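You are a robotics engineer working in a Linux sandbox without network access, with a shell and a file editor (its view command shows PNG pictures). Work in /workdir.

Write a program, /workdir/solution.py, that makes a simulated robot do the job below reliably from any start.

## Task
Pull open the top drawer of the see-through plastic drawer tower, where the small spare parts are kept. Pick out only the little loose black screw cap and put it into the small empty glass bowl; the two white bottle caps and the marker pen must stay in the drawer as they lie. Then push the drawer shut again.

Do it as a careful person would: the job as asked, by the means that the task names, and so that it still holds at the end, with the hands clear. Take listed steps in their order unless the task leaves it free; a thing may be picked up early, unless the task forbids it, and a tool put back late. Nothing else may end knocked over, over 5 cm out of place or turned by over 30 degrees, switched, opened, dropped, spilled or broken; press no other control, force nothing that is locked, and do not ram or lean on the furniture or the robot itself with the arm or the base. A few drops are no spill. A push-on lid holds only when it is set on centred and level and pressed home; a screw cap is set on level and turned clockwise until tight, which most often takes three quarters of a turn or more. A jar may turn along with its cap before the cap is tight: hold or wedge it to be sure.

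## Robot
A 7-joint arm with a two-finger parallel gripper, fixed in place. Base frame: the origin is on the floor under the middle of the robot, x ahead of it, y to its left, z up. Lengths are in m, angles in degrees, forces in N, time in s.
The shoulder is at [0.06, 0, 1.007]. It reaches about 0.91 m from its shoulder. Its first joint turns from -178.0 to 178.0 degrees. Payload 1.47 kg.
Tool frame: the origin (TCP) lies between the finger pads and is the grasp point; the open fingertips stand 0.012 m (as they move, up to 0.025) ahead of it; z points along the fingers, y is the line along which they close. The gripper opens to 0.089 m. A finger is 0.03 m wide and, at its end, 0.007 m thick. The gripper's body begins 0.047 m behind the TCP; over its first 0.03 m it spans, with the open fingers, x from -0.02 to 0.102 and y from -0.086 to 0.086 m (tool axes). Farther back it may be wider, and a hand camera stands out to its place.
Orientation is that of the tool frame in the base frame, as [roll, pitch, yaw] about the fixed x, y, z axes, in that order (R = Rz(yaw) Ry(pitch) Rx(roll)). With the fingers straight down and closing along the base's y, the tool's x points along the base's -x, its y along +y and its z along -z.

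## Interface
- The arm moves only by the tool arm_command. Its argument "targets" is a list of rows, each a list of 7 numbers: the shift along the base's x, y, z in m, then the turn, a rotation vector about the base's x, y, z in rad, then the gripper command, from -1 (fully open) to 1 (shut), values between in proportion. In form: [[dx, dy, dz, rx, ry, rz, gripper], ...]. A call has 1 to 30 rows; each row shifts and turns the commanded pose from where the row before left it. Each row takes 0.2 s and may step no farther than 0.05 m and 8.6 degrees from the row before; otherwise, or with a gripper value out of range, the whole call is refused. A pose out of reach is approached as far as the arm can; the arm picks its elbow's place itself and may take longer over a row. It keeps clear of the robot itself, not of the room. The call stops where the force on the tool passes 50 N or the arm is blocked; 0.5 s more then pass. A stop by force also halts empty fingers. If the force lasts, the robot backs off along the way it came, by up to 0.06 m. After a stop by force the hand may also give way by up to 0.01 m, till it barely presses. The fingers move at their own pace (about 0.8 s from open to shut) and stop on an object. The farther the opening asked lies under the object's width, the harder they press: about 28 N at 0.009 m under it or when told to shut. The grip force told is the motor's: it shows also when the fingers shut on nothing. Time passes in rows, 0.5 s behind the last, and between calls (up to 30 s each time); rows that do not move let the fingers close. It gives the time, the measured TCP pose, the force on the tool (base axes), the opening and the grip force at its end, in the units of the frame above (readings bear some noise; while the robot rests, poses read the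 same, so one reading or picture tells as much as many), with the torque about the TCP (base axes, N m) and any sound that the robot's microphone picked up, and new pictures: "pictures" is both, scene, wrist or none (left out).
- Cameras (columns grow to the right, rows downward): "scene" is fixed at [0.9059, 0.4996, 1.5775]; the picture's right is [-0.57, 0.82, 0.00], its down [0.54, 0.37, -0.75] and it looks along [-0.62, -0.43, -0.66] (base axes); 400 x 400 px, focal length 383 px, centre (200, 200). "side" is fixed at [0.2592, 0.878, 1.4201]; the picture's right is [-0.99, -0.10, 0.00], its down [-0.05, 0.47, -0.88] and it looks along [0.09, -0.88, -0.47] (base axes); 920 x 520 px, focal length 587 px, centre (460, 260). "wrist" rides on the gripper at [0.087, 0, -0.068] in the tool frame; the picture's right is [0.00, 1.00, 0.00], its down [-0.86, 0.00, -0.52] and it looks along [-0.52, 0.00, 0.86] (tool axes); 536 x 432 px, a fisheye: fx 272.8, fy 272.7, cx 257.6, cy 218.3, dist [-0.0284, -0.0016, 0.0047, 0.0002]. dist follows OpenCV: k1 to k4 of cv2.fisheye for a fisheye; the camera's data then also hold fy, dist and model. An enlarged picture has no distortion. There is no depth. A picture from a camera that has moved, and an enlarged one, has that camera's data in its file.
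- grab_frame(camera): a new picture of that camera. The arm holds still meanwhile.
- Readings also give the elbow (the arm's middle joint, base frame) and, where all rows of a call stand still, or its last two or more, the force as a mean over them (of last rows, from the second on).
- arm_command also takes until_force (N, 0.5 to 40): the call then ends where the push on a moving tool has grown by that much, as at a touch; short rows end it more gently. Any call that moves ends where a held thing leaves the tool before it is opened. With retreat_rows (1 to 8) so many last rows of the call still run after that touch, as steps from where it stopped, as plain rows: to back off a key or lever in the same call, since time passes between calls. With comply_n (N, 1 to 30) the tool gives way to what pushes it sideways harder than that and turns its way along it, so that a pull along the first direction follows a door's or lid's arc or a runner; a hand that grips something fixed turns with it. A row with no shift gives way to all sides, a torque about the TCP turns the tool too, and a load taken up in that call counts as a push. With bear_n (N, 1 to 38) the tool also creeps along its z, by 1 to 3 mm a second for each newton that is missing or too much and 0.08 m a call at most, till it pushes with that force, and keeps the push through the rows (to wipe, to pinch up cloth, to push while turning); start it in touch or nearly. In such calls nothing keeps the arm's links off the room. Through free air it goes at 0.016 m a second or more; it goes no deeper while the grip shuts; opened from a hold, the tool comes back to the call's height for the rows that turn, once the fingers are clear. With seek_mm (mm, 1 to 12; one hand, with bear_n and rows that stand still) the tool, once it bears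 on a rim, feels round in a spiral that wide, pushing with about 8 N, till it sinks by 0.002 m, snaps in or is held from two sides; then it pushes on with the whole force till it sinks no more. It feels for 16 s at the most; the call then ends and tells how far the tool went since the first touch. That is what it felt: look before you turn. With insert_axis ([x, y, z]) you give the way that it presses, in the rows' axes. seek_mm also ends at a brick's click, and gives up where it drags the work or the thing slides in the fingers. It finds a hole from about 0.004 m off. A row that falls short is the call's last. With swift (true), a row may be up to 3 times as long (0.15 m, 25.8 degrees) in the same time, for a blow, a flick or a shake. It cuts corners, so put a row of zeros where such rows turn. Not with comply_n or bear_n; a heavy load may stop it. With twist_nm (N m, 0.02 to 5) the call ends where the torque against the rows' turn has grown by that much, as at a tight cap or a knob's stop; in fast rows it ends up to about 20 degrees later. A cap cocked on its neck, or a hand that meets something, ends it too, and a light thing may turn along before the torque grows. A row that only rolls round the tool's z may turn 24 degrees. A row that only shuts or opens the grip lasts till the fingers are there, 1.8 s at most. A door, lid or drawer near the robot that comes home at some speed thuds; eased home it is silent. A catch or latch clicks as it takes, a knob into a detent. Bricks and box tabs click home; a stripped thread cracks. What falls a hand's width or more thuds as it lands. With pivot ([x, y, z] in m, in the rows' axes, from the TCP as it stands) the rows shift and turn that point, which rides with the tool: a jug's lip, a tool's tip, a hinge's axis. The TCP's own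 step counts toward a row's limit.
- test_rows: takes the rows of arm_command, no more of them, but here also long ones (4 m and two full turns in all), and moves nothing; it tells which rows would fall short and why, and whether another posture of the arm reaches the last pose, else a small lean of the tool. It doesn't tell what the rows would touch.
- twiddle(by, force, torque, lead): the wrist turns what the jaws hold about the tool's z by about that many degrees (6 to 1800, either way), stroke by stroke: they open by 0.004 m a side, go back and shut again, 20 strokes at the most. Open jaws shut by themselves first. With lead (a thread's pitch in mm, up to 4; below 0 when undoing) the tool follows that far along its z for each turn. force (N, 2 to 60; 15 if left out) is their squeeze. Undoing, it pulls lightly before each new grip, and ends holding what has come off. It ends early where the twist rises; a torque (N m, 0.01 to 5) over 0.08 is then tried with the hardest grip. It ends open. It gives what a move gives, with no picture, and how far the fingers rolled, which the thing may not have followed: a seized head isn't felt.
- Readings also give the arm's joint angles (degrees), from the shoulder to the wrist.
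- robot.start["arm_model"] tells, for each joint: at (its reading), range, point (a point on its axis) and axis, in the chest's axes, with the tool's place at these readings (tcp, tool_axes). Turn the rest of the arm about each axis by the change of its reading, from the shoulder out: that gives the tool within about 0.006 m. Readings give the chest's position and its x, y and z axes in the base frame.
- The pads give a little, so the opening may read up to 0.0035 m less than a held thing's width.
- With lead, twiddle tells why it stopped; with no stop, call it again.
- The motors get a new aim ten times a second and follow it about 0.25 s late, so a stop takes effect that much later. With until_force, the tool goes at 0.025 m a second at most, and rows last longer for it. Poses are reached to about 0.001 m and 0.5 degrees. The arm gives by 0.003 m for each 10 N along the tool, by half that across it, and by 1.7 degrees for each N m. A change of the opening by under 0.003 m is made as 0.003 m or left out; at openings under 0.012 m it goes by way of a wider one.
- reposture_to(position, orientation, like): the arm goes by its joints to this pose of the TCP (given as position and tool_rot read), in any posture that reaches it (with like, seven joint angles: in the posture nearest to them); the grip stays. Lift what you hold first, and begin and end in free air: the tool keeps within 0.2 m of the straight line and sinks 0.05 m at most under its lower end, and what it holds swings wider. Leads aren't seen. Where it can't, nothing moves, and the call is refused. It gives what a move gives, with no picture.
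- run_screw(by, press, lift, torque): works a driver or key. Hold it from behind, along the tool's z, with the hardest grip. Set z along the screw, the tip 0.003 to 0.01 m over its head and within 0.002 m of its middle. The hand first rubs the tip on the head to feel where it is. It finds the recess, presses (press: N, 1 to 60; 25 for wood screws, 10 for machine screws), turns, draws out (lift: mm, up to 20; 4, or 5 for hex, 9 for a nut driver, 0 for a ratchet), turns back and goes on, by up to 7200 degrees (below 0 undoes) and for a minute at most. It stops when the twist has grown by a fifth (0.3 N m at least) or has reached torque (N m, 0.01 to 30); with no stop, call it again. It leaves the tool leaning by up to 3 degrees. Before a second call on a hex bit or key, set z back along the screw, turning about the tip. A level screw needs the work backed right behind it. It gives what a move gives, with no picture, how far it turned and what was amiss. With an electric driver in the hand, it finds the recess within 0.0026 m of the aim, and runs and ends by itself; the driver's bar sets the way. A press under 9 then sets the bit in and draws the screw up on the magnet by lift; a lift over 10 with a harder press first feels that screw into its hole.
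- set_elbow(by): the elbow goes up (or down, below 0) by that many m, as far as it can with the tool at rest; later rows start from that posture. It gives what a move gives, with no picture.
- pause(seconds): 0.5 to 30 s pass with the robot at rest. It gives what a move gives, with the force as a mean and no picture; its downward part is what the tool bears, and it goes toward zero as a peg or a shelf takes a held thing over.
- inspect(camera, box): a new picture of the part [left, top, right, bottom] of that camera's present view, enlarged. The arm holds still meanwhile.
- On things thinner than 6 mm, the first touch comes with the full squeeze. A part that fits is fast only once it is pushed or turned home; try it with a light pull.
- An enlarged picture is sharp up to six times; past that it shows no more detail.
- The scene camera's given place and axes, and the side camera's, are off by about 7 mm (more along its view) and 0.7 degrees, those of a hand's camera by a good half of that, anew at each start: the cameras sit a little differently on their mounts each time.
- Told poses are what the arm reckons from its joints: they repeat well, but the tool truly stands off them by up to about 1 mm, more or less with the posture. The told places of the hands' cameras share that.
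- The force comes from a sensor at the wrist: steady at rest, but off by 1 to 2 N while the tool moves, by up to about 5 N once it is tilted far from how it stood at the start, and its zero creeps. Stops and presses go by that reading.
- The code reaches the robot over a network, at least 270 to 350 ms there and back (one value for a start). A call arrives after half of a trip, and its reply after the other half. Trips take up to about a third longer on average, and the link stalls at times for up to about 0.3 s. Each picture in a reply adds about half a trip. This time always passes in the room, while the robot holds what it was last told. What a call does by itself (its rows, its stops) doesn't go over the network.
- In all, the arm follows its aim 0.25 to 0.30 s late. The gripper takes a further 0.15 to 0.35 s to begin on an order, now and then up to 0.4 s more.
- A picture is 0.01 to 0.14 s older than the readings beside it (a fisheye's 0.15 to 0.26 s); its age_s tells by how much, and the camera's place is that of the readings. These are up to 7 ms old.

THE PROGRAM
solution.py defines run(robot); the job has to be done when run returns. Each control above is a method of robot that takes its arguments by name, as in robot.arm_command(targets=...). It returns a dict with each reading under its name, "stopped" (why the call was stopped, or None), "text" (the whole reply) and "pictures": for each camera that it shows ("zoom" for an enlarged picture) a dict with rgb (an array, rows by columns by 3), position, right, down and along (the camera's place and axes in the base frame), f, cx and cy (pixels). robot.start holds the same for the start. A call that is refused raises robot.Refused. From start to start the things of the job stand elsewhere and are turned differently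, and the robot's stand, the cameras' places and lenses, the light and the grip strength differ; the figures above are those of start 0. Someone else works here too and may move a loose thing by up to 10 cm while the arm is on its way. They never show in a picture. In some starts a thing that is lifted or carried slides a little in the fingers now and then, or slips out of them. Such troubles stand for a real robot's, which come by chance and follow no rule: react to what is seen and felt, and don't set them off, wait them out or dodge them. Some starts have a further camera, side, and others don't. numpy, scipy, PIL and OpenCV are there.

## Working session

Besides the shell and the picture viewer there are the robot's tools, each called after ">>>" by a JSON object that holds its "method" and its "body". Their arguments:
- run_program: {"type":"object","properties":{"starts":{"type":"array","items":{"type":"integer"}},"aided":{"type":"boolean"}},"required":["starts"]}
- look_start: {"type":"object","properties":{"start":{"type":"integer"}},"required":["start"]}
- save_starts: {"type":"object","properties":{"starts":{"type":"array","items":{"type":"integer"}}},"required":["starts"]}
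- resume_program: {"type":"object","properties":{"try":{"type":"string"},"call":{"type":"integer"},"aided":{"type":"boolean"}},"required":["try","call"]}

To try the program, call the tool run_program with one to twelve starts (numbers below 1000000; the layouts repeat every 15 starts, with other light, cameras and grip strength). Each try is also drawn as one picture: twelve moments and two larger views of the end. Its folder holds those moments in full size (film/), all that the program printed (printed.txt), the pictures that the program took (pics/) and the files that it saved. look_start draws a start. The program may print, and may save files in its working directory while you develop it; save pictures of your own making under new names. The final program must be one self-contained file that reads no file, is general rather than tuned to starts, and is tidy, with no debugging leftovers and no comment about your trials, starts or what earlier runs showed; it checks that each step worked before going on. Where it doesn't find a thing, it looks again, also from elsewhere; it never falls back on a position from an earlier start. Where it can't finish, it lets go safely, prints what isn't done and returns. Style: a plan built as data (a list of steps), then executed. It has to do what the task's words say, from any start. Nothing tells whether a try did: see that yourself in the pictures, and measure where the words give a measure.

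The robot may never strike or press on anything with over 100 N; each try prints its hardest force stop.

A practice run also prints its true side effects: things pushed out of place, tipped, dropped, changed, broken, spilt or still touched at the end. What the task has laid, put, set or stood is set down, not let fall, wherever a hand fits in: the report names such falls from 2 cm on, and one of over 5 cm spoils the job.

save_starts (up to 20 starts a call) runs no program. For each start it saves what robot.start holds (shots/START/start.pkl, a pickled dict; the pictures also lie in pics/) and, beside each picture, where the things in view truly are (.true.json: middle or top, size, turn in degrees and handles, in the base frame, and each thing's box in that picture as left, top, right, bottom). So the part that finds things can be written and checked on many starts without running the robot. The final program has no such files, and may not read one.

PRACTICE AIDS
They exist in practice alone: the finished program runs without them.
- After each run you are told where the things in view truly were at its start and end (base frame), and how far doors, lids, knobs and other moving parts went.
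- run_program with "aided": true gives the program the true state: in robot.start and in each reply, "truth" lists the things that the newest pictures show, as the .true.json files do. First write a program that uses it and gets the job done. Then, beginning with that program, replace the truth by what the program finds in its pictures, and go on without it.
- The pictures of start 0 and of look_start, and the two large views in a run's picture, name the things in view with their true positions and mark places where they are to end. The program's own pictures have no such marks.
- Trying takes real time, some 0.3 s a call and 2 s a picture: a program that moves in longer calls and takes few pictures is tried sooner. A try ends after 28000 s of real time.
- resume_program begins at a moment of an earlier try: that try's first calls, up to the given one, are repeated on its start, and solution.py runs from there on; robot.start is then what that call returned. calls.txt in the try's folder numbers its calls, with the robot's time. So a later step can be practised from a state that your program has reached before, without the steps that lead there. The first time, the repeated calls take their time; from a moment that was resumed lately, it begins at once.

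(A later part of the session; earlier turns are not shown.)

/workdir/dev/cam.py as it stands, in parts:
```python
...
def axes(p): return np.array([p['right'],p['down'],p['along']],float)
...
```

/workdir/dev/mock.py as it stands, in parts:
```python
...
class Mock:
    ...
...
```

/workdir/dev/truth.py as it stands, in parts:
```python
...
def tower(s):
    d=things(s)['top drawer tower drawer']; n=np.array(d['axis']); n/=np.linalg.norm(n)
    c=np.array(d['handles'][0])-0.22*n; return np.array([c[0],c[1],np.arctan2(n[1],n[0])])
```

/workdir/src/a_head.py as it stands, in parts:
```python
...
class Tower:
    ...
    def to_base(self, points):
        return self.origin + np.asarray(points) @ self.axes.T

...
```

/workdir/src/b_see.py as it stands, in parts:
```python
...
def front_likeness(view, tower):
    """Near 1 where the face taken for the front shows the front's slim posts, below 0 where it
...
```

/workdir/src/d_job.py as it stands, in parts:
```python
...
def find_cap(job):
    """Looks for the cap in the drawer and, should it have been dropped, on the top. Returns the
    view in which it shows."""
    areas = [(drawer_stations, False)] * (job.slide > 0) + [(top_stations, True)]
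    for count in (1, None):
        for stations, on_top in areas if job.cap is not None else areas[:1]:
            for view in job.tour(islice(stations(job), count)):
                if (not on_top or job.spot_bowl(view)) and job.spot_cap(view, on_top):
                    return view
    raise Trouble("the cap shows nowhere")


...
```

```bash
    """Brings the fingers to just over the cap, clear of what lies round it in the view. Returns the
    pose that grasps it."""
    routes, prints = [], []
    pads = np.array([(x, side * (CAP_OPENING / 2 + y), 0)
                     for x, y, side in product((-0.018, -0.009, 0, 0.009, 0.018),
                                               (0, 0.007, 0.014), (1, -1))])
    for axes, cost in leanings([10, 20, 30]):
        grasp, back = tips_on(job.cap, axes, CAP_OPENING), -axes[:, 2]
        places = [grasp + (FREE_HEIGHT - grasp[2]) / back[2] * back, grasp + 0.05 * back, grasp]
        routes.append(Route(cost, job.tower.poses(places, axes)))
        prints.append(job.cap + pads @ axes.T * (1, 1, 0) + 0.008 * UP)
    crowding = clutter(view, job.tower, job.cap, np.array(prints))
    routes = [Route(cost + 60 * crowd, poses) for (cost, poses), crowd in zip(routes, crowding)]
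    job.arm.opening = CAP_OPENING
    _, hover, grasp = job.arm.begin(routes, job.room(onto_top=job.cap[2] > FLOOR), least_gap=0.002)
    job.way_out = 0 * UP, -grasp.axes[:, 2]
    job.arm.move(hover, eased=True)
    return grasp


def pick_cap(job):
    arm = job.arm
    if job.holding_cap:
        return
    view = find_cap(job)
    if job.cap_in_bowl:
        return
    planned = job.cap
    grasp = hover_over_cap(job, view)
    check(job.spot_cap(job.look(), job.cap[2] > FLOOR) and apart(job.cap, planned) < 0.012,
          "the cap is no longer there")
    correction = job.tower.axes @ (job.cap - planned)
    arm.shift(correction - 0.025 * job.way_out[1])
    depth = arm.feel(shifted(grasp, correction), grasp.axes[:, 2], 3, 0.008)
    check(depth > -0.005, "the fingers came down on something")
    arm.shift(0.002 * UP)
    arm.grip(0.0)
    if not job.holding_cap:
        arm.grip(CAP_OPENING)
        raise Trouble("the fingers missed the cap")
    job.withdraw()
    check(job.holding_cap, "the cap slipped from the fingers")


def hover_over(job, place, room):
    """Carries the cap to over a place. Returns the pose that sets it down there."""
    routes = []
    for axes, cost in leanings([10, 20, 27, 33]):
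        low = tips_on(place, axes, CAP_WIDTH)
        places = [np.r_[low[:2], FREE_HEIGHT], low + 0.008 * UP]
        routes.append(Route(cost, job.tower.poses(places, axes)))
    low = job.arm.begin(routes, room, opening=CAP_WIDTH + 0.008, least_gap=0.0)[1]
    check(job.holding_cap, "the cap slipped from the fingers")
    return shifted(low, -0.008 * UP)


def set_down(job, low):
    """Lowers the cap until it or the fingers touch, lets go and rises."""
    arm = job.arm
    job.way_out = 0 * UP, UP
    arm.move(Pose(np.r_[low.position[:2], min(FREE_HEIGHT, low.position[2] + 0.09)], low.axes))
    depth = arm.feel(low, -UP, 2, 0.008)
    check(job.holding_cap, "the cap slipped from the fingers")
    check(depth > -0.015, "the hand came down on something")
    arm.shift(0.003 * UP)
    arm.grip(arm.width + 0.009)
    job.withdraw()


def place_cap(job):
    """Sets the cap down on the bowl's floor, where the bowl stands at that moment."""
    if job.cap_in_bowl:
        return
    for _ in range(3):
        planned = job.bowl
        low = hover_over(job, planned, job.room(onto_top=True))
        if not job.spot_bowl(job.look()):
            for routes in top_stations(job):
                job.arm.begin(routes, job.room())
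                if job.spot_bowl(job.look()):
                    break
        elif apart(job.bowl, planned) < 0.012:
            set_down(job, shifted(low, job.tower.axes @ (job.bowl - planned)))
            job.cap = np.r_[job.bowl[:2], TOP]
            return
    raise Trouble("the bowl doesn't stay where it is seen")


def see_cap_in_bowl(job):
    job.arm.grip(FULL_OPENING)
    for view in chain([job.look()], job.tour(islice(top_stations(job), 3))):
        if job.spot_bowl(view) and job.spot_cap(view, on_top=True):
            check(job.cap_in_bowl, "the cap lies beside the bowl")
            return
    job.cap = np.r_[job.bowl[:2], TOP]
    raise Trouble("the cap doesn't show in the bowl")


def shut_drawer(job):
    """Pushes the drawer home by its handle, with the shut fingers slanting down."""
    arm, out = job.arm, job.tower.out
    corners = np.array(list(product(
        (-FINGER_HALF, FINGER_HALF), (-FINGER_THICK, FINGER_THICK), (TIP_AHEAD,))))
    routes = []
    for tilt, yaw, roll in product(*map(np.radians, ([35, 50], [-30, 0, 30], [-90, 0, 90]))):
        axes = tool_axes(-np.sin(tilt) * heading(yaw) - np.cos(tilt) * UP, -UP) @ turn(roll * UP)
        tips = corners @ axes.T
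        tip = tips[tips[:, 0] < tips[:, 0].min() + 0.002].mean(0)
        x, y, z = (HALF + LIP_SIZE + WALL_THICK, 0, LIP_HEIGHT) - tip
        places = [(x + job.slide + 0.02, y, FREE_HEIGHT), (x + job.slide + 0.02, y, z),
                  (x + 0.02, y, z), (x + 0.05, y, FREE_HEIGHT)]
        routes.append(Route(abs(yaw), job.tower.poses(places, axes)))
    arm.opening = 0.0
    _, outer, inner, _ = arm.begin(routes, Room(job.tower, 0.0, job.bowl))
    home = shifted(inner, -0.02 * out)
    job.way_out = 0.05 * out, UP
    arm.move(outer, 0.03, eased=True)
    arm.feel(shifted(outer, -0.02 * out), -out, 2, 0.005)
    depth = press_home(arm, home, -out, 0.001)
    check(depth < 0.012, "the fingers slipped off the handle")
    job.slide = max(-depth, 0.0)
    check(job.slide < 0.003, "the drawer stops short")
    job.slide = 0.0
    job.withdraw()


def stand_clear(job):
    """Leaves the hand high up and makes sure that the cap still lies in the bowl."""
    for view in job.tour(islice(top_stations(job), 3)):
        if job.spot_bowl(view) and job.spot_cap(view, on_top=True):
            check(job.cap_in_bowl, "the cap lies beside the bowl")
            return
    raise Trouble("the cap doesn't show in the bowl")


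# Each step: what it is to do, the action, the action from which to go on after a failure, and how
# often it may fail.
Step = namedtuple("Step", "task action resume failures")
PLAN = [
    Step("find the drawer tower", find_tower, find_tower, 0),
    Step("find the tower's front", find_front, find_tower, 1),
    Step("find the glass bowl", find_bowl, find_bowl, 1),
    Step("draw the top drawer out by its handle", draw_by_handle, draw_by_handle, 3),
    Step("hook the fingers behind the drawer's front", hook_front, draw_by_handle, 2),
    Step("pull the drawer fully open", pull_fully_open, hook_front, 1),
    Step("pick up the black cap", pick_cap, pick_cap, 6),
    Step("set the cap down in the bowl", place_cap, pick_cap, 5),
    Step("see that the cap lies in the bowl", see_cap_in_bowl, pick_cap, 2),
    Step("push the drawer shut", shut_drawer, shut_drawer, 2),
    Step("stand clear with the cap in the bowl", stand_clear, pick_cap, 1),
]


def give_up(job, steps, errors):
    """Puts the cap back where it was picked up, lifts the hand and tells what isn't done."""
    try:
        if job.holding_cap:
            set_down(job, hover_over(job, job.cap, job.room(onto_top=job.cap[2] > FLOOR)))
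    except errors as trouble:
        print(f"Could not put the cap back: {trouble}.")
    print("Not done: " + "; ".join(step.task for step in steps) + ".")


def run(robot):
    job, errors = Job(robot), (Trouble, robot.Refused)
    actions = [step.action for step in PLAN]
    index, failed = 0, Counter()
    while index < len(PLAN):
        step = PLAN[index]
        try:
            step.action(job)
            index += 1
        except errors as trouble:
            print(f"Could not {step.task}: {trouble}.")
            failed[step] += 1
            try:
                job.withdraw()
            except errors as blocked:
                print(f"Could not draw the hand back: {blocked}.")
            if failed[step] > step.failures:
                give_up(job, PLAN[index:], errors)
                return
            index = actions.index(step.resume)
    print("Done: the cap lies in the bowl and the drawer is shut.")
E
sed -i 's/^from collections import Counter, namedtuple$/from collections import Counter, namedtuple\nfrom itertools import chain, islice, product/' src/a_head.py
cat > dev/mock.py <<'E'
import sys,time,pickle
sys.path.insert(0,'/workdir/dev'); import truth
src=''.join(open(f'/workdir/src/{f}.py').read() for f in ('a_head','b_see','c_move','d_job'))
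exec(src)
np.set_printoptions(precision=3,suppress=True,linewidth=200)
class Mock:
    class Refused(Exception): pass
    def __init__(s,start):
        s.start=start; s.k=Kinematics(start); s.q=np.radians([start['joint angles']]); s.w=.089; s.thing=0; s.rows=0; s.notes=[]
        s.aim=s.k.forward(s.q)[0]; s.start=dict(start,**s.read())
    def read(s,stopped=None):
        p=s.k.forward(s.q)[0]
        return {'position':p.position[0],'tool_rot':Rotation.from_matrix(p.axes[0]).as_euler('xyz',degrees=True),'joint angles':np.degrees(s.q[0]),'width':s.w,'stopped':stopped}
    def arm_command(s,targets,**k):
        assert 1<=len(targets)<=30
        a=s.k.forward(s.q)[0]
        for r in targets:
            r=np.array(r); assert np.linalg.norm(r[:3])<=.05 and np.linalg.norm(r[3:6])<=np.radians(8.6),r
            a=Pose(a.position+r[:3],turn(r[3:6])@a.axes); s.q=s.k.follow(s.q,a); s.rows+=1
            if (s.q<s.k.limits[:,0]).any() or (s.q>s.k.limits[:,1]).any(): s.notes.append('LIMIT')
        s.w=max((1-r[6])/2*.089,s.thing)
        return s.read()
    def test_rows(s,targets):
        assert len(targets)<=30
        assert sum(np.linalg.norm(r[:3]) for r in targets)<4
        return {'text':'every row is in reach'}
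    def reposture_to(s,position,orientation,like):
        s.q=np.radians([like]); s.notes.append('u'); return s.read()
def trial(s,bowl=None,cap=None,verbose=False):
    global fit_tower,find_top,front_likeness,clutter
    T=Tower(*truth.tower(s)); st=truth.start(s); st['pictures']={}
    b=T.to_local([v for k,v in truth.things(s%15).items() if 'glass bowl' in k][0]['centre']); b[2]=BOWL_FLOOR
    if bowl is not None: b=bowl(b,T)
    c=np.array(CAPS[s%15]+(FLOOR,))
    if cap is not None: c=cap(c,T)
    R=Mock(st); W={'cap':c,'bowl':b}
    fit_tower=lambda v,t:(T,np.zeros(6),1); find_top=lambda v:T
    front_likeness=lambda v,t: float(np.allclose(t.out,T.out)); clutter=lambda v,t,c,p:np.zeros(len(p))
    Job.look=lambda s:0
    def sb(j,v): j.bowl=W['bowl'].copy(); return True
    def sc(j,v,on_top):
        if on_top!=(W['cap'][2]>FLOOR): return False
        j.cap=W['cap'].copy(); return True
    Job.spot_bowl=sb; Job.spot_cap=sc
    def feel(a,aim,d,force,beyond):
        a.move(aim); return np.inf if force==5 else 0.0
    Arm.feel=feel
    def grip(a,o):
        p=T.to_local(a.pose.position)
        if o==0: R.thing=.0235 if abs(a.pose.axes[2,2])<.2 else .0175; R.notes.append(f'g{np.degrees(np.arccos(-a.pose.axes[2,2])):.0f}')
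        else:
            if R.thing==.0175: W['cap']=W['bowl'].copy(); R.notes.append(f'r{np.degrees(np.arccos(-a.pose.axes[2,2])):.0f}')
            R.thing=0
        a.opening=o; a.send([a.pose])
    Arm.grip=grip
    global print
    import builtins; msgs=[]; print=lambda *a:msgs.append(' '.join(map(str,a)))
    _init=Job.__init__
    t0=time.time()
    def init(j,r): _init(j,r); j.views=[0]
    Job.__init__=init
    try: run(R)
    finally: print=builtins.print; Job.__init__=_init
    ok=len(msgs)==1 and msgs[0].startswith('Done')
    print(s,'ok ' if ok else 'BAD',f'{time.time()-t0:.0f}s rows {R.rows}',b[:2],f'r={apart(T.to_base(b),R.k.shoulder):.2f}',c[:2],' '.join(R.notes),'' if ok else sorted(set(msgs)),flush=True)
CAPS={}
for L,r in {0:'005_start0',1:'007_start1',2:'006_start2',3:'006_start3',4:'006_start4',5:'007_start5',7:'006_start7',**{i:f'008_start{i}' for i in range(8,15)}}.items():
    x=[x for x in pickle.load(open(f'/workdir/runs/{r}/views.pkl','rb')) if x['name']=='drawer'][0]
    CAPS[L]=tuple(Tower(*truth.tower(L)).to_local([t for t in x['truth'] if 'vial' in t['name']][0]['centre'])[:2])
CAPS[6]=(.3,0.)
if __name__=='__main__':
    for s in eval(sys.argv[1]): trial(s)
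E
export OMP_NUM_THREADS=1 OPENBLAS_NUM_THREADS=1; (timeout 560 python dev/mock.py "range(0,55,2)" > /tmp/k0.txt 2>&1 &) ; timeout 560 python dev/mock.py "range(1,55,2)" > /tmp/k1.txt 2>&1; sleep 10; cat /tmp/k0.txt /tmp/k1.txt | sort -n | cut -c1-330
```

```text
                                ~~~~~^^^
                                ~~~~~^^^
         ~~~^^^
         ~~~^^^
    for s in eval(sys.argv[1]): trial(s)
    for s in eval(sys.argv[1]): trial(s)
    try: run(R)
    try: run(R)
  File "/workdir/dev/mock.py", line 62, in trial
  File "/workdir/dev/mock.py", line 62, in trial
  File "/workdir/dev/mock.py", line 72, in <module>
  File "/workdir/dev/mock.py", line 72, in <module>
  File "<string>", line 1105, in run
  File "<string>", line 1105, in run
  File "<string>", line 925, in find_cap
  File "<string>", line 925, in find_cap
  File "<string>", line 959, in pick_cap
  File "<string>", line 959, in pick_cap
Traceback (most recent call last):
Traceback (most recent call last):
TypeError: can't multiply sequence by non-int of type 'numpy.bool'
TypeError: can't multiply sequence by non-int of type 'numpy.bool'
```

```bash
cd /workdir && python - <<'E'
s=open('src/d_job.py').read()
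s=s.replace('''    areas = [(drawer_stations, False)] * (job.slide > 0) + [(top_stations, True)]
    for count in (1, None):
        for stations, on_top in areas if job.cap is not None else areas[:1]:
''','''    areas = [(drawer_stations, False)] if job.slide > 0 else []
    if job.cap is not None:
        areas.append((top_stations, True))
    for count in (1, None):
        for stations, on_top in areas:
''')
open('src/d_job.py','w').write(s)
E
cat > dev/both.sh <<'E'
export OMP_NUM_THREADS=1 OPENBLAS_NUM_THREADS=1
timeout 550 python $1 "$2" > /tmp/k0.txt 2>&1 &
timeout 550 python $1 "$3" > /tmp/k1.txt 2>&1
wait
cat /tmp/k0.txt /tmp/k1.txt | sort -n -s | cut -c1-330
E
bash dev/both.sh dev/mock.py "range(0,55,2)" "range(1,55,2)"
```

```text
0 ok  7s rows 273 [ 0.05  -0.006] r=0.55 [0.349 0.   ] u u g90 u u u g0 r0 
1 ok  7s rows 283 [-0.011 -0.065] r=0.72 [0.363 0.   ] u u u g90 u u u g0 r20 
2 ok  7s rows 273 [0.048 0.121] r=0.57 [0.31  0.038] g90 u u u g0 r0 
3 ok  7s rows 276 [0.048 0.088] r=0.59 [ 0.31  -0.049] u u g90 u u u g0 r0 
4 ok  7s rows 279 [-0.03  -0.071] r=0.73 [0.25 0.  ] u u g90 u u u u g10 r20 
5 ok  7s rows 269 [ 0.091 -0.029] r=0.76 [ 0.268 -0.   ] g90 u g10 r20 
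6 ok  8s rows 314 [0.081 0.059] r=0.53 [0.3 0. ] u u u u g90 g10 r0 
7 ok  7s rows 316 [ 0.084 -0.111] r=0.71 [ 0.31  -0.049] g90 u u g0 r10 
8 ok  8s rows 315 [-0.039 -0.079] r=0.77 [0.278 0.   ] u u g90 u u u u g10 r20 
9 ok  7s rows 316 [ 0.027 -0.101] r=0.63 [0.308 0.048] g90 u u u u g0 r0 
10 ok  7s rows 278 [ 0.09 -0.12] r=0.71 [ 0.311 -0.069] u u g90 u u u u g0 r10 
11 ok  7s rows 280 [-0.011  0.084] r=0.64 [0.252 0.001] u g90 u u u u g10 r0 
12 ok  7s rows 313 [-0.083 -0.084] r=0.50 [0.377 0.   ] u u u u u g90 u g0 r0 u u u 
13 ok  7s rows 315 [-0.068 -0.102] r=0.73 [ 0.261 -0.   ] g90 u g10 r20 
14 ok  7s rows 278 [-0.039  0.055] r=0.67 [ 0.31  -0.073] u u u g90 u u u u g0 r10 
15 ok  7s rows 269 [ 0.05  -0.006] r=0.55 [0.349 0.   ] u u g90 u u u g0 r0 
16 ok  7s rows 279 [-0.011 -0.065] r=0.72 [0.363 0.   ] g90 u u u g0 r20 
17 ok  7s rows 273 [0.048 0.121] r=0.57 [0.31  0.038] g90 u u u g0 r0 
18 ok  7s rows 279 [0.048 0.088] r=0.59 [ 0.31  -0.049] u u u u g90 u u u g0 r0 
19 ok  7s rows 281 [-0.03  -0.071] r=0.73 [0.25 0.  ] u g90 u u u u g10 r20 
20 ok  7s rows 270 [ 0.091 -0.029] r=0.76 [ 0.268 -0.   ] g90 u g10 r20 
21 ok  8s rows 315 [0.081 0.059] r=0.53 [0.3 0. ] u u u g90 g10 r0 
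22 ok  8s rows 279 [ 0.084 -0.111] r=0.71 [ 0.31  -0.049] u u u g90 u u u g0 r10 
23 ok  8s rows 315 [-0.039 -0.079] r=0.77 [0.278 0.   ] u u g90 u u u u g10 r20 
24 ok  8s rows 316 [ 0.027 -0.101] r=0.63 [0.308 0.048] g90 u u u u g0 r0 
25 ok  7s rows 285 [ 0.09 -0.12] r=0.71 [ 0.311 -0.069] u g90 u u u u g0 r10 
26 ok  7s rows 280 [-0.011  0.084] r=0.64 [0.252 0.001] u g90 u u u u g10 r0 
27 ok  7s rows 314 [-0.083 -0.084] r=0.50 [0.377 0.   ] u u u u g90 u g0 r0 u u u 
28 ok  7s rows 315 [-0.068 -0.102] r=0.73 [ 0.261 -0.   ] u g90 u g10 r20 
29 ok  7s rows 280 [-0.039  0.055] r=0.67 [ 0.31  -0.073] u u g90 u u u u g0 r10 
30 ok  7s rows 270 [ 0.05  -0.006] r=0.55 [0.349 0.   ] u u u g90 u u u g0 r0 
31 ok  7s rows 280 [-0.011 -0.065] r=0.72 [0.363 0.   ] g90 u u g0 r20 
32 ok  7s rows 273 [0.048 0.121] r=0.57 [0.31  0.038] g90 u u u g0 r0 
33 ok  7s rows 272 [0.048 0.088] r=0.59 [ 0.31  -0.049] g90 u u u g0 r0 
34 ok  7s rows 315 [-0.03  -0.071] r=0.73 [0.25 0.  ] g90 u u u u g10 r20 
35 ok  7s rows 272 [ 0.091 -0.029] r=0.76 [ 0.268 -0.   ] u g90 g10 r20 
36 ok  7s rows 271 [0.081 0.059] r=0.53 [0.3 0. ] u u g90 u g10 r0 
37 ok  7s rows 316 [ 0.084 -0.111] r=0.71 [ 0.31  -0.049] u g90 u u u g0 r10 
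38 ok  8s rows 315 [-0.039 -0.079] r=0.77 [0.278 0.   ] u g90 u u u u g10 r20 
39 ok  8s rows 282 [ 0.027 -0.101] r=0.63 [0.308 0.048] g90 u u u u g0 r0 
40 ok  7s rows 315 [ 0.09 -0.12] r=0.71 [ 0.311 -0.069] g90 u u u u g0 r10 
41 ok  7s rows 315 [-0.011  0.084] r=0.64 [0.252 0.001] g90 u u u u g10 r0 
42 ok  7s rows 299 [-0.083 -0.084] r=0.50 [0.377 0.   ] u u g90 u u u g0 r0 u u u 
43 ok  7s rows 315 [-0.068 -0.102] r=0.73 [ 0.261 -0.   ] g90 g10 r20 
44 ok  7s rows 314 [-0.039  0.055] r=0.67 [ 0.31  -0.073] u g90 u u u u g0 r10 
45 ok  7s rows 270 [ 0.05  -0.006] r=0.55 [0.349 0.   ] u u g90 u u u g0 r0 
46 ok  7s rows 284 [-0.011 -0.065] r=0.72 [0.363 0.   ] u g90 u u u g0 r20 
47 ok  7s rows 271 [0.048 0.121] r=0.57 [0.31  0.038] g90 u u u g0 r0 
48 ok  7s rows 278 [0.048 0.088] r=0.59 [ 0.31  -0.049] u u u u g90 u u u g0 r0 
49 ok  7s rows 274 [-0.03  -0.071] r=0.73 [0.25 0.  ] u u g90 u u u u g10 r20 
50 ok  8s rows 270 [ 0.091 -0.029] r=0.76 [ 0.268 -0.   ] g90 u g10 r20 
51 ok  8s rows 272 [0.081 0.059] r=0.53 [0.3 0. ] g90 u g10 r0 
52 ok  7s rows 280 [ 0.084 -0.111] r=0.71 [ 0.31  -0.049] u u u g90 u u u g0 r10 
53 ok  8s rows 316 [-0.039 -0.079] r=0.77 [0.278 0.   ] g90 u u u u g10 r20 
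54 ok  8s rows 274 [ 0.027 -0.101] r=0.63 [0.308 0.048] u u u g90 u u u u g0 r0 
```

```bash
cd /workdir && cat > dev/trace.py <<'E'


import pickle as _pk
def _out(*a):
    with open("log.txt", "a") as f:
        print(*a, file=f)
np.set_printoptions(precision=4, suppress=True, linewidth=200)
_saved = []
def _wrap(cls, name, show):
    old = getattr(cls, name)
    def new(self, *a, **k):
        try:
            r = old(self, *a, **k)
        except Exception as e:
            _out("   !", name, repr(e)); raise
        show(self, r, a, k); return r
    setattr(cls, name, new)
def _s(self, r, a, k):
    x = self.reading
    _out(f"    t={x['time_s']} rows={len(a[0])} {k or ''} p={x['position']} F={x['ft_force']} w={x['width']} q={x['joint angles']} {x['stopped'] or ''} {x.get('sound', '')}")
_wrap(Arm, "send", _s)
_wrap(Arm, "untwist", lambda s, r, a, k: _out("    untwist", s.reading["time_s"], s.reading["joint angles"]))
_wrap(Arm, "feel", lambda s, r, a, k: _out("  FEEL", a[2], round(float(r) * 1000, 1)))
_wrap(Arm, "begin", lambda s, r, a, k: _out("  BEGIN", len(a[0]), "fingers", r[0].axes[:, 2], "camera", r[0].axes[:, 0]))
def _l(s, r, a, k):
    _saved.append(dict(picture=r.lens, tool=tuple(s.arm.pose), width=s.arm.width, mount=s.mount, tower=None if s.tower is None else s.tower.place, slide=s.slide, step=_now[0]))
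    _pk.dump(_saved, open("views.pkl", "wb"))
_wrap(Job, "look", _l)
_wrap(Job, "refit", lambda s, r, a, k: _out("  REFIT", s.tower.place, s.mount * 1000, "front", round(front_likeness(a[0], s.tower), 2)))
_wrap(Job, "spot_bowl", lambda s, r, a, k: _out("  BOWL", r, s.bowl, None if s.bowl is None else s.tower.to_base(s.bowl)))
_wrap(Job, "spot_cap", lambda s, r, a, k: _out("  CAP", r, s.cap, None if s.cap is None else s.tower.to_base(s.cap), "marker", None if s.marker is None else s.marker[[0, -1], :2].ravel()))
_now = [None]
_map = {}
def _step(action):
    def new(job):
        _now[0] = action.__name__
        _out(action.__name__)
        try:
            return action(job)
        except Exception as e:
            _out("TROUBLE", repr(e)); raise
    return _map.setdefault(action, new)
PLAN = [Step(s.task, _step(s.action), _step(s.resume), s.failures) for s in PLAN]
E
cat > dev/build.sh <<'E'
cd /workdir; cat src/a_head.py src/b_see.py src/c_move.py src/d_job.py "$@" > solution.py; python -m py_compile solution.py; wc -l solution.py
E
bash dev/build.sh dev/trace.py
```

```text
1163 solution.py
```

>>> {"method": "run_program", "body": {"starts": [6,20,27]}}

```text
start 6: the program ran to its end; ended at 142 s after 68 calls; force stops 0; side effects: none; picture: runs/011_start6/film.png
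truly, at the start (base frame, m): top drawer tower drawer middle [0.633, 0.216, 0.729], slid to 0.0 (shut 0.0, open 0.304); small glass bowl middle [0.54, 0.224, 0.92], turned -120.0 degrees
truly, at the end (base frame, m): top drawer tower drawer middle [0.633, 0.216, 0.729], slid to -0.0 (shut 0.0, open 0.304); vial cap middle [0.54, 0.225, 0.891], turned 90.0 degrees; small glass bowl middle [0.54, 0.224, 0.92], turned -120.0 degrees
truly, parts that move: top drawer tower drawer slides from 0 (shut) to 304 (open) mm: 0 at the start, 0 to 304.2 on the way, -0 at the end; red dye lid turns from 0 (shut) to 165 (open) degrees: -0 at the start, -0 to -0 on the way, -0 at the end; second drawer tower drawer slides from 0 (shut) to 304 (open) mm: 0 at the start, 0 to 0 on the way, 0 at the end; yellow dye lid turns from 0 (shut) to 165 (open) degrees: -0 at the start, -0 to -0 on the way, -0 at the end
Done: the cap lies in the bowl and the drawer is shut.

start 20: the program ran to its end; ended at 138 s after 65 calls; force stops 0; side effects: none; picture: runs/011_start20/film.png
truly, at the start (base frame, m): top drawer tower drawer middle [0.145, -0.774, 0.729], slid to 0.0 (shut 0.0, open 0.304); small glass bowl middle [0.222, -0.738, 0.92], turned -98.0 degrees
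truly, at the end (base frame, m): top drawer tower drawer middle [0.145, -0.774, 0.729], slid to -0.0 (shut 0.0, open 0.304); vial cap middle [0.221, -0.741, 0.891], turned -90.0 degrees; small glass bowl middle [0.222, -0.738, 0.92], turned -98.0 degrees
truly, parts that move: top drawer tower drawer slides from 0 (shut) to 304 (open) mm: 0 at the start, 0 to 304.2 on the way, -0 at the end; red dye lid turns from 0 (shut) to 165 (open) degrees: -0 at the start, -0 to -0 on the way, -0 at the end; yellow dye lid turns from 0 (shut) to 165 (open) degrees: -0 at the start, -0 to -0 on the way, -0 at the end; second drawer tower drawer slides from 0 (shut) to 304 (open) mm: 0 at the start, 0 to 0 on the way, 0 at the end
Done: the cap lies in the bowl and the drawer is shut.

start 27: the program ran to its end; ended at 150 s after 71 calls; force stops 0; side effects: none; picture: runs/011_start27/film.png
truly, at the start (base frame, m): top drawer tower drawer middle [0.216, 0.491, 0.729], slid to 0.0 (shut 0.0, open 0.304); vial cap middle [0.26, 0.447, 0.672], turned -45.0 degrees; small glass bowl middle [0.091, 0.498, 0.92], turned -87.0 degrees
truly, at the end (base frame, m): top drawer tower drawer middle [0.216, 0.491, 0.729], slid to -0.0 (shut 0.0, open 0.304); vial cap middle [0.089, 0.499, 0.891], turned 16.0 degrees; small glass bowl middle [0.091, 0.498, 0.92], turned -87.0 degrees
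truly, parts that move: top drawer tower drawer slides from 0 (shut) to 304 (open) mm: 0 at the start, 0 to 304.2 on the way, -0 at the end; red dye lid turns from 0 (shut) to 165 (open) degrees: -0 at the start, -0 to -0 on the way, -0 at the end; yellow dye lid turns from 0 (shut) to 165 (open) degrees: -0 at the start, -0 to -0 on the way, -0 at the end; second drawer tower drawer slides from 0 (shut) to 304 (open) mm: 0 at the start, 0 to 0 on the way, 0 at the end
Done: the cap lies in the bowl and the drawer is shut.
```

```bash
cd /workdir; ls; ls runs | tail; ls runs/011_start6; wc -l src/* solution.py; cat runs/011_start6/log.txt | head -120
```

```text
__pycache__
dev
pics
runs
shots
solution.py
src
start0
008_start11
008_start12
008_start13
008_start14
008_start6
008_start8
008_start9
011_start20
011_start27
011_start6
calls.txt
film
film.png
log.txt
pics
printed.txt
solution.py
views.pkl
    99 src/a_head.py
   250 src/b_see.py
   303 src/c_move.py
   468 src/d_job.py
  1163 solution.py
  2283 total
find_tower
find_front
    untwist 5.7 [6.7, -6.2, -0.7, 88.8, -0.2, 97.5, -148.6]
    t=9.1 rows=11  p=[0.3555, 0.3981, 1.0806] F=[-0.5, 0.0, 0.2] w=0.0888 q=[29.8, 3.9, 24.7, 94.1, -1.6, 82.5, -92.3]  
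  BEGIN 6 fingers [ 0.  0. -1.] camera [-0.8343  0.5512  0.    ]
  REFIT [0.637  0.2107 2.3593] [-0.5297 -2.9218 -6.8325  1.656   5.4238 -3.7603] front 0.84
    untwist 9.1 [29.8, 3.9, 24.7, 94.1, -1.6, 82.5, -92.3]
    t=12.9 rows=10  p=[0.4619, 0.4998, 1.0299] F=[0.0, -0.2, 0.6] w=0.0888 q=[43.3, 38.3, 14.9, 53.6, -9.3, 88.9, -16.6]  
  BEGIN 4 fingers [ 0.  0. -1.] camera [0.308  0.9514 0.    ]
  REFIT [0.6385 0.2104 2.3603] [-1.6536 -1.3396 -4.5545  3.268   7.3227 -3.7732] front 1.0
find_bowl
    untwist 12.9 [43.3, 38.3, 14.9, 53.6, -9.3, 88.9, -16.6]
    t=17.3 rows=11  p=[0.5207, 0.1584, 1.166] F=[-0.1, 0.3, 0.0] w=0.0888 q=[17.4, -18.7, 0.0, 114.0, 4.8, 56.7, -53.1]  
  BEGIN 72 fingers [ 0.4289  0.2082 -0.879 ] camera [0.2843 0.8925 0.3501]
  REFIT [0.6376 0.2104 2.354 ] [-0.8566 -2.0095 -6.0683  4.173   4.8273  2.0143] front -0.0
  BOWL True [0.08  0.06  0.884] [0.5386 0.2247 0.884 ]
draw_by_handle
    untwist 17.3 [17.4, -18.7, 0.0, 114.0, 4.8, 56.7, -53.1]
    t=24.8 rows=26  p=[0.3669, 0.4784, 1.0103] F=[-0.4, -0.3, -0.4] w=0.0456 q=[65.2, 51.5, 29.6, 72.6, -90.5, 128.9, -143.0]  
  BEGIN 22 fingers [ 0.7866 -0.6174  0.    ] camera [-0.6174 -0.7866  0.    ]
    t=26.6 rows=5  p=[0.3672, 0.4783, 0.8481] F=[-0.5, -0.1, 0.3] w=0.0456 q=[67.4, 70.3, 27.5, 64.9, -89.9, 125.9, -131.2]  
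    t=29.3 rows=9  p=[0.4693, 0.3751, 0.8491] F=[-0.8, 0.0, 0.0] w=0.0456 q=[49.3, 56.4, 26.8, 91.3, -91.8, 115.3, -123.2]  
    t=31.7 rows=9 {'until_force': 3} p=[0.4801, 0.3636, 0.8493] F=[-1.6, 0.4, 0.3] w=0.046 q=[47.9, 55.3, 26.1, 93.1, -92.2, 113.9, -122.8] stopped in row 8: the force on the tool changed by as much as was asked; the commanded pose now lies on the row's line, as far along as the tool got 
  FEEL 3 1.4
    t=32.8 rows=1  p=[0.479, 0.3653, 0.8491] F=[-0.7, -0.1, 0.1] w=0.0456 q=[48.1, 55.4, 26.2, 92.9, -92.1, 114.0, -122.8]  
    t=34.2 rows=1  p=[0.4791, 0.3653, 0.849] F=[-1.1, -0.1, 0.1] w=0.0236 q=[48.1, 55.4, 26.1, 92.9, -92.1, 114.0, -123.0]  
    t=37.1 rows=10  p=[0.3947, 0.4493, 0.849] F=[2.4, -0.5, 0.1] w=0.0236 q=[62.5, 65.5, 26.8, 73.8, -88.7, 123.2, -128.2]  
    t=38.7 rows=1  p=[0.3942, 0.4501, 0.849] F=[-0.7, -0.1, 0.0] w=0.0464 q=[62.4, 65.4, 27.0, 73.8, -88.5, 123.0, -128.1]  
    t=40.0 rows=2  p=[0.3658, 0.4774, 0.8485] F=[-0.8, -0.4, 0.1] w=0.0464 q=[67.9, 69.9, 26.5, 64.7, -88.5, 125.5, -131.3]  
    t=42.6 rows=9  p=[0.3652, 0.4786, 1.0111] F=[-0.8, -0.2, -0.1] w=0.0464 q=[66.4, 51.5, 27.9, 71.9, -89.5, 128.7, -143.4]  
hook_front
    untwist 44.3 [82.8, 48.3, 0.1, 72.6, -73.0, 116.5, -145.1]
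    t=50.9 rows=26  p=[0.4331, 0.4157, 1.0113] F=[-0.2, -0.1, 0.0] w=0.0 q=[51.6, 16.1, -4.1, 89.2, 1.0, 74.6, 2.5]  
  BEGIN 36 fingers [ 0.  0. -1.] camera [0.7087 0.7055 0.    ]
    t=52.4 rows=3  p=[0.4345, 0.4158, 0.9065] F=[0.2, 0.2, -0.5] w=0.0 q=[53.6, 20.2, -6.3, 101.0, 2.3, 58.9, 1.5]  
    t=56.0 rows=14 {'until_force': 5} p=[0.4326, 0.4157, 0.8653] F=[0.0, 0.1, 0.3] w=0.0 q=[53.0, 22.9, -5.6, 104.3, 3.1, 52.9, 1.0]  
  FEEL 5 inf
    t=57.8 rows=9 {'until_force': 2} p=[0.4272, 0.4205, 0.8653] F=[-0.1, 0.1, 0.0] w=0.0 q=[53.5, 22.9, -5.4, 104.3, 3.0, 52.8, 1.8] stopped in row 4: the force on the tool changed by as much as was asked; the commanded pose now lies on the row's line, as far along as the tool got 
  FEEL 2 -6.2
pull_fully_open
    t=61.0 rows=12  p=[0.3096, 0.5398, 0.8652] F=[2.0, -1.4, -0.2] w=0.0 q=[65.6, 29.5, -0.5, 94.0, 0.4, 56.4, 20.2]  
    t=63.7 rows=13 {'until_force': 6} p=[0.298, 0.5516, 0.8649] F=[1.3, -1.6, 0.2] w=0.0 q=[66.8, 30.7, -0.1, 92.1, 0.0, 57.2, 22.1] stopped in row 9: the force on the tool changed by as much as was asked; the commanded pose now lies on the row's line, as far along as the tool got 
  FEEL 6 0.1
    t=64.9 rows=1  p=[0.3043, 0.5442, 0.8654] F=[-0.2, 0.1, 0.3] w=0.0 q=[66.0, 29.8, -0.2, 93.4, 0.0, 56.7, 20.7]  
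    t=67.3 rows=8  p=[0.3042, 0.5441, 1.0101] F=[-0.2, 0.1, -0.3] w=0.0 q=[65.2, 24.5, 0.9, 77.5, -0.4, 78.0, 21.0]  
pick_cap
    untwist 67.3 [65.2, 24.5, 0.9, 77.5, -0.4, 78.0, 21.0]
    t=71.0 rows=12  p=[0.4049, 0.4435, 1.0104] F=[-0.2, -0.1, -0.2] w=0.0888 q=[43.9, 17.0, 9.7, 88.5, -2.6, 74.7, -81.0]  
  BEGIN 3 fingers [ 0.  0. -1.] camera [-0.7055  0.7087  0.    ]
  CAP True [ 0.3089 -0.0319  0.665 ] [0.4433 0.4507 0.665 ] marker [0.3509 0.089  0.2437 0.0963]
    untwist 71.0 [43.9, 17.0, 9.7, 88.5, -2.6, 74.7, -81.0]
    t=76.5 rows=2  p=[0.4009, 0.4931, 1.0095] F=[-0.2, 0.1, 0.0] w=0.04 q=[54.7, 27.9, 6.4, 72.6, -13.0, 82.8, -72.1]  
  BEGIN 600 fingers [ 0.1225 -0.1231 -0.9848] camera [-0.6948  0.6979 -0.1736]
    t=79.3 rows=10  p=[0.4345, 0.4598, 0.7404] F=[-0.2, 0.0, 0.0] w=0.04 q=[49.4, 42.6, 5.0, 94.8, -18.4, 46.0, -68.6]  
  CAP True [ 0.3096 -0.032   0.665 ] [0.4428 0.4513 0.665 ] marker [0.3488 0.0923 0.2414 0.0954]
    t=81.0 rows=1  p=[0.4373, 0.4575, 0.7163] F=[-0.3, 0.0, -0.1] w=0.04 q=[50.6, 45.4, 3.0, 94.4, -17.5, 43.3, -69.1]  
    t=83.9 rows=11 {'until_force': 3} p=[0.4397, 0.4547, 0.6915] F=[-0.1, 0.0, 0.8] w=0.04 q=[50.5, 48.1, 2.6, 94.3, -18.4, 40.2, -68.3] stopped in row 10: the force on the tool changed by as much as was asked; the commanded pose now lies on the row's line, as far along as the tool got 
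  FEEL 3 0.2
    t=85.0 rows=1  p=[0.4396, 0.4547, 0.6938] F=[-0.3, 0.0, 0.0] w=0.04 q=[50.5, 47.8, 2.6, 94.5, -18.4, 40.3, -68.4]  
    t=86.6 rows=1  p=[0.4395, 0.4546, 0.6935] F=[-0.3, 0.2, 0.0] w=0.0176 q=[50.5, 47.8, 2.6, 94.5, -18.4, 40.3, -68.3]  
    t=87.7 rows=1  p=[0.4396, 0.4546, 0.6935] F=[-0.2, -0.2, -0.1] w=0.0176 q=[50.5, 47.8, 2.6, 94.5, -18.4, 40.3, -68.3]  
    t=91.4 rows=14  p=[0.4005, 0.4942, 1.0109] F=[-0.1, 0.1, -0.2] w=0.0176 q=[52.7, 27.7, 9.3, 72.7, -14.0, 82.7, -71.8]  
place_cap
    untwist 91.4 [52.7, 27.7, 9.3, 72.7, -14.0, 82.7, -71.8]
    t=97.4 rows=9  p=[0.5396, 0.2236, 1.009] F=[-0.7, 0.2, 0.0] w=0.0176 q=[27.8, 10.5, -3.2, 97.1, 0.7, 72.9, -65.5]  
  BEGIN 792 fingers [ 0.  0. -1.] camera [0.0022 1.     0.    ]
  BOWL True [0.08  0.06  0.884] [0.5397 0.2237 0.884 ]
    t=99.1 rows=1  p=[0.5396, 0.2234, 0.9998] F=[-0.1, -0.1, 0.2] w=0.0176 q=[27.8, 10.2, -3.2, 99.1, 0.7, 70.5, -65.0]  
    t=106.3 rows=34 {'until_force': 2} p=[0.5399, 0.2234, 0.9125] F=[0.1, 0.2, 0.6] w=0.0172 q=[31.8, 14.2, -7.3, 108.6, 1.7, 57.1, -66.2] stopped in row 30: the force on the tool changed by as much as was asked; the commanded pose now lies on the row's line, as far along as the tool got 
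  FEEL 2 -4.0
    t=107.4 rows=1  p=[0.5395, 0.2233, 0.9157] F=[-0.3, 0.0, -0.1] w=0.0172 q=[31.8, 13.9, -7.3, 108.4, 1.6, 57.6, -66.1]  
    t=108.8 rows=1  p=[0.5394, 0.2233, 0.9155] F=[-0.3, 0.0, 0.1] w=0.0268 q=[31.8, 13.9, -7.3, 108.4, 1.6, 57.6, -66.1]  
    t=109.9 rows=1  p=[0.5394, 0.2233, 0.9155] F=[-0.1, 0.1, 0.1] w=0.0268 q=[31.8, 13.9, -7.3, 108.4, 1.6, 57.6, -66.1]  
    t=112.1 rows=7  p=[0.5394, 0.2232, 1.0104] F=[-0.3, 0.2, 0.1] w=0.0268 q=[31.3, 9.9, -6.8, 97.8, 0.8, 72.1, -65.6]  
see_cap_in_bowl
    t=114.2 rows=1  p=[0.5394, 0.2232, 1.0099] F=[-0.1, 0.2, -0.2] w=0.0888 q=[31.3, 9.9, -6.8, 97.8, 0.8, 72.1, -65.6]  
  BOWL True [0.08  0.06  0.884] [0.5397 0.2237 0.884 ]
  CAP True [0.079  0.0603 0.884 ] [0.5401 0.2228 0.884 ] marker [0.3488 0.0923 0.2414 0.0954]
shut_drawer
    untwist 114.2 [31.3, 9.9, -6.8, 97.8, 0.8, 72.1, -65.6]
    t=119.8 rows=14  p=[0.231, 0.6102, 1.0102] F=[-0.6, 0.3, -0.3] w=0.0 q=[79.7, 39.0, 12.8, 60.6, -41.6, 92.0, -71.6]  
  BEGIN 18 fingers [ 0.5537 -0.1497 -0.8192] camera [-0.7908  0.2138 -0.5736]
    t=123.0 rows=8  p=[0.2287, 0.6101, 0.8597] F=[-0.4, 0.0, 0.0] w=0.0 q=[77.8, 44.3, 12.5, 75.5, -44.6, 75.6, -60.3]  
    t=125.9 rows=9 {'until_force': 2} p=[0.2457, 0.5946, 0.8605] F=[-0.8, 0.3, -0.1] w=0.0 q=[75.5, 41.1, 12.3, 80.8, -45.0, 72.9, -60.3] stopped in row 9: the force on the tool changed by as much as was asked; the commanded pose now lies on the row's line, as far along as the tool got 
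  FEEL 2 2.1
    t=130.3 rows=18  p=[0.4464, 0.3918, 0.8605] F=[-1.4, 2.8, 0.3] w=0.0 q=[50.8, 18.0, 4.3, 118.0, -53.1, 44.3, -70.6]  
    t=133.2 rows=13 {'until_force': 6} p=[0.4596, 0.378, 0.861] F=[-2.0, 2.1, -0.9] w=0.0 q=[49.0, 17.3, 3.5, 119.1, -53.7, 42.2, -72.2] stopped in row 10: the force on the tool changed by as much as was asked; the commanded pose now lies on the row's line, as far along as the tool got 
  FEEL 6 2.5
    t=134.4 rows=2  p=[0.4257, 0.4123, 0.8606] F=[-0.5, -0.3, 0.2] w=0.0 q=[52.8, 19.1, 6.1, 116.1, -52.0, 47.3, -68.7]  
    t=136.9 rows=8  p=[0.4252, 0.413, 1.0107] F=[-0.4, 0.0, -0.1] w=0.0 q=[51.3, 7.4, 9.7, 107.7, -40.3, 62.3, -85.3]  
stand_clear
    untwist 136.9 [51.3, 7.4, 9.7, 107.7, -40.3, 62.3, -85.3]
    t=140.9 rows=9  p=[0.472, 0.1632, 1.1813] F=[-0.2, 0.0, -0.1] w=0.0888 q=[37.7, -19.5, -16.1, 106.5, 2.5, 74.3, -94.9]  
  BEGIN 72 fingers [ 0.2327  0.2371 -0.9432] camera [-0.4529  0.8847  0.1106]
  BOWL True [0.08  0.06  0.884] [0.5397 0.2237 0.884 ]
  CAP True [0.0792 0.0578 0.884 ] [0.5417 0.2247 0.884 ] marker [0.3488 0.0923 0.2414 0.0954]
```

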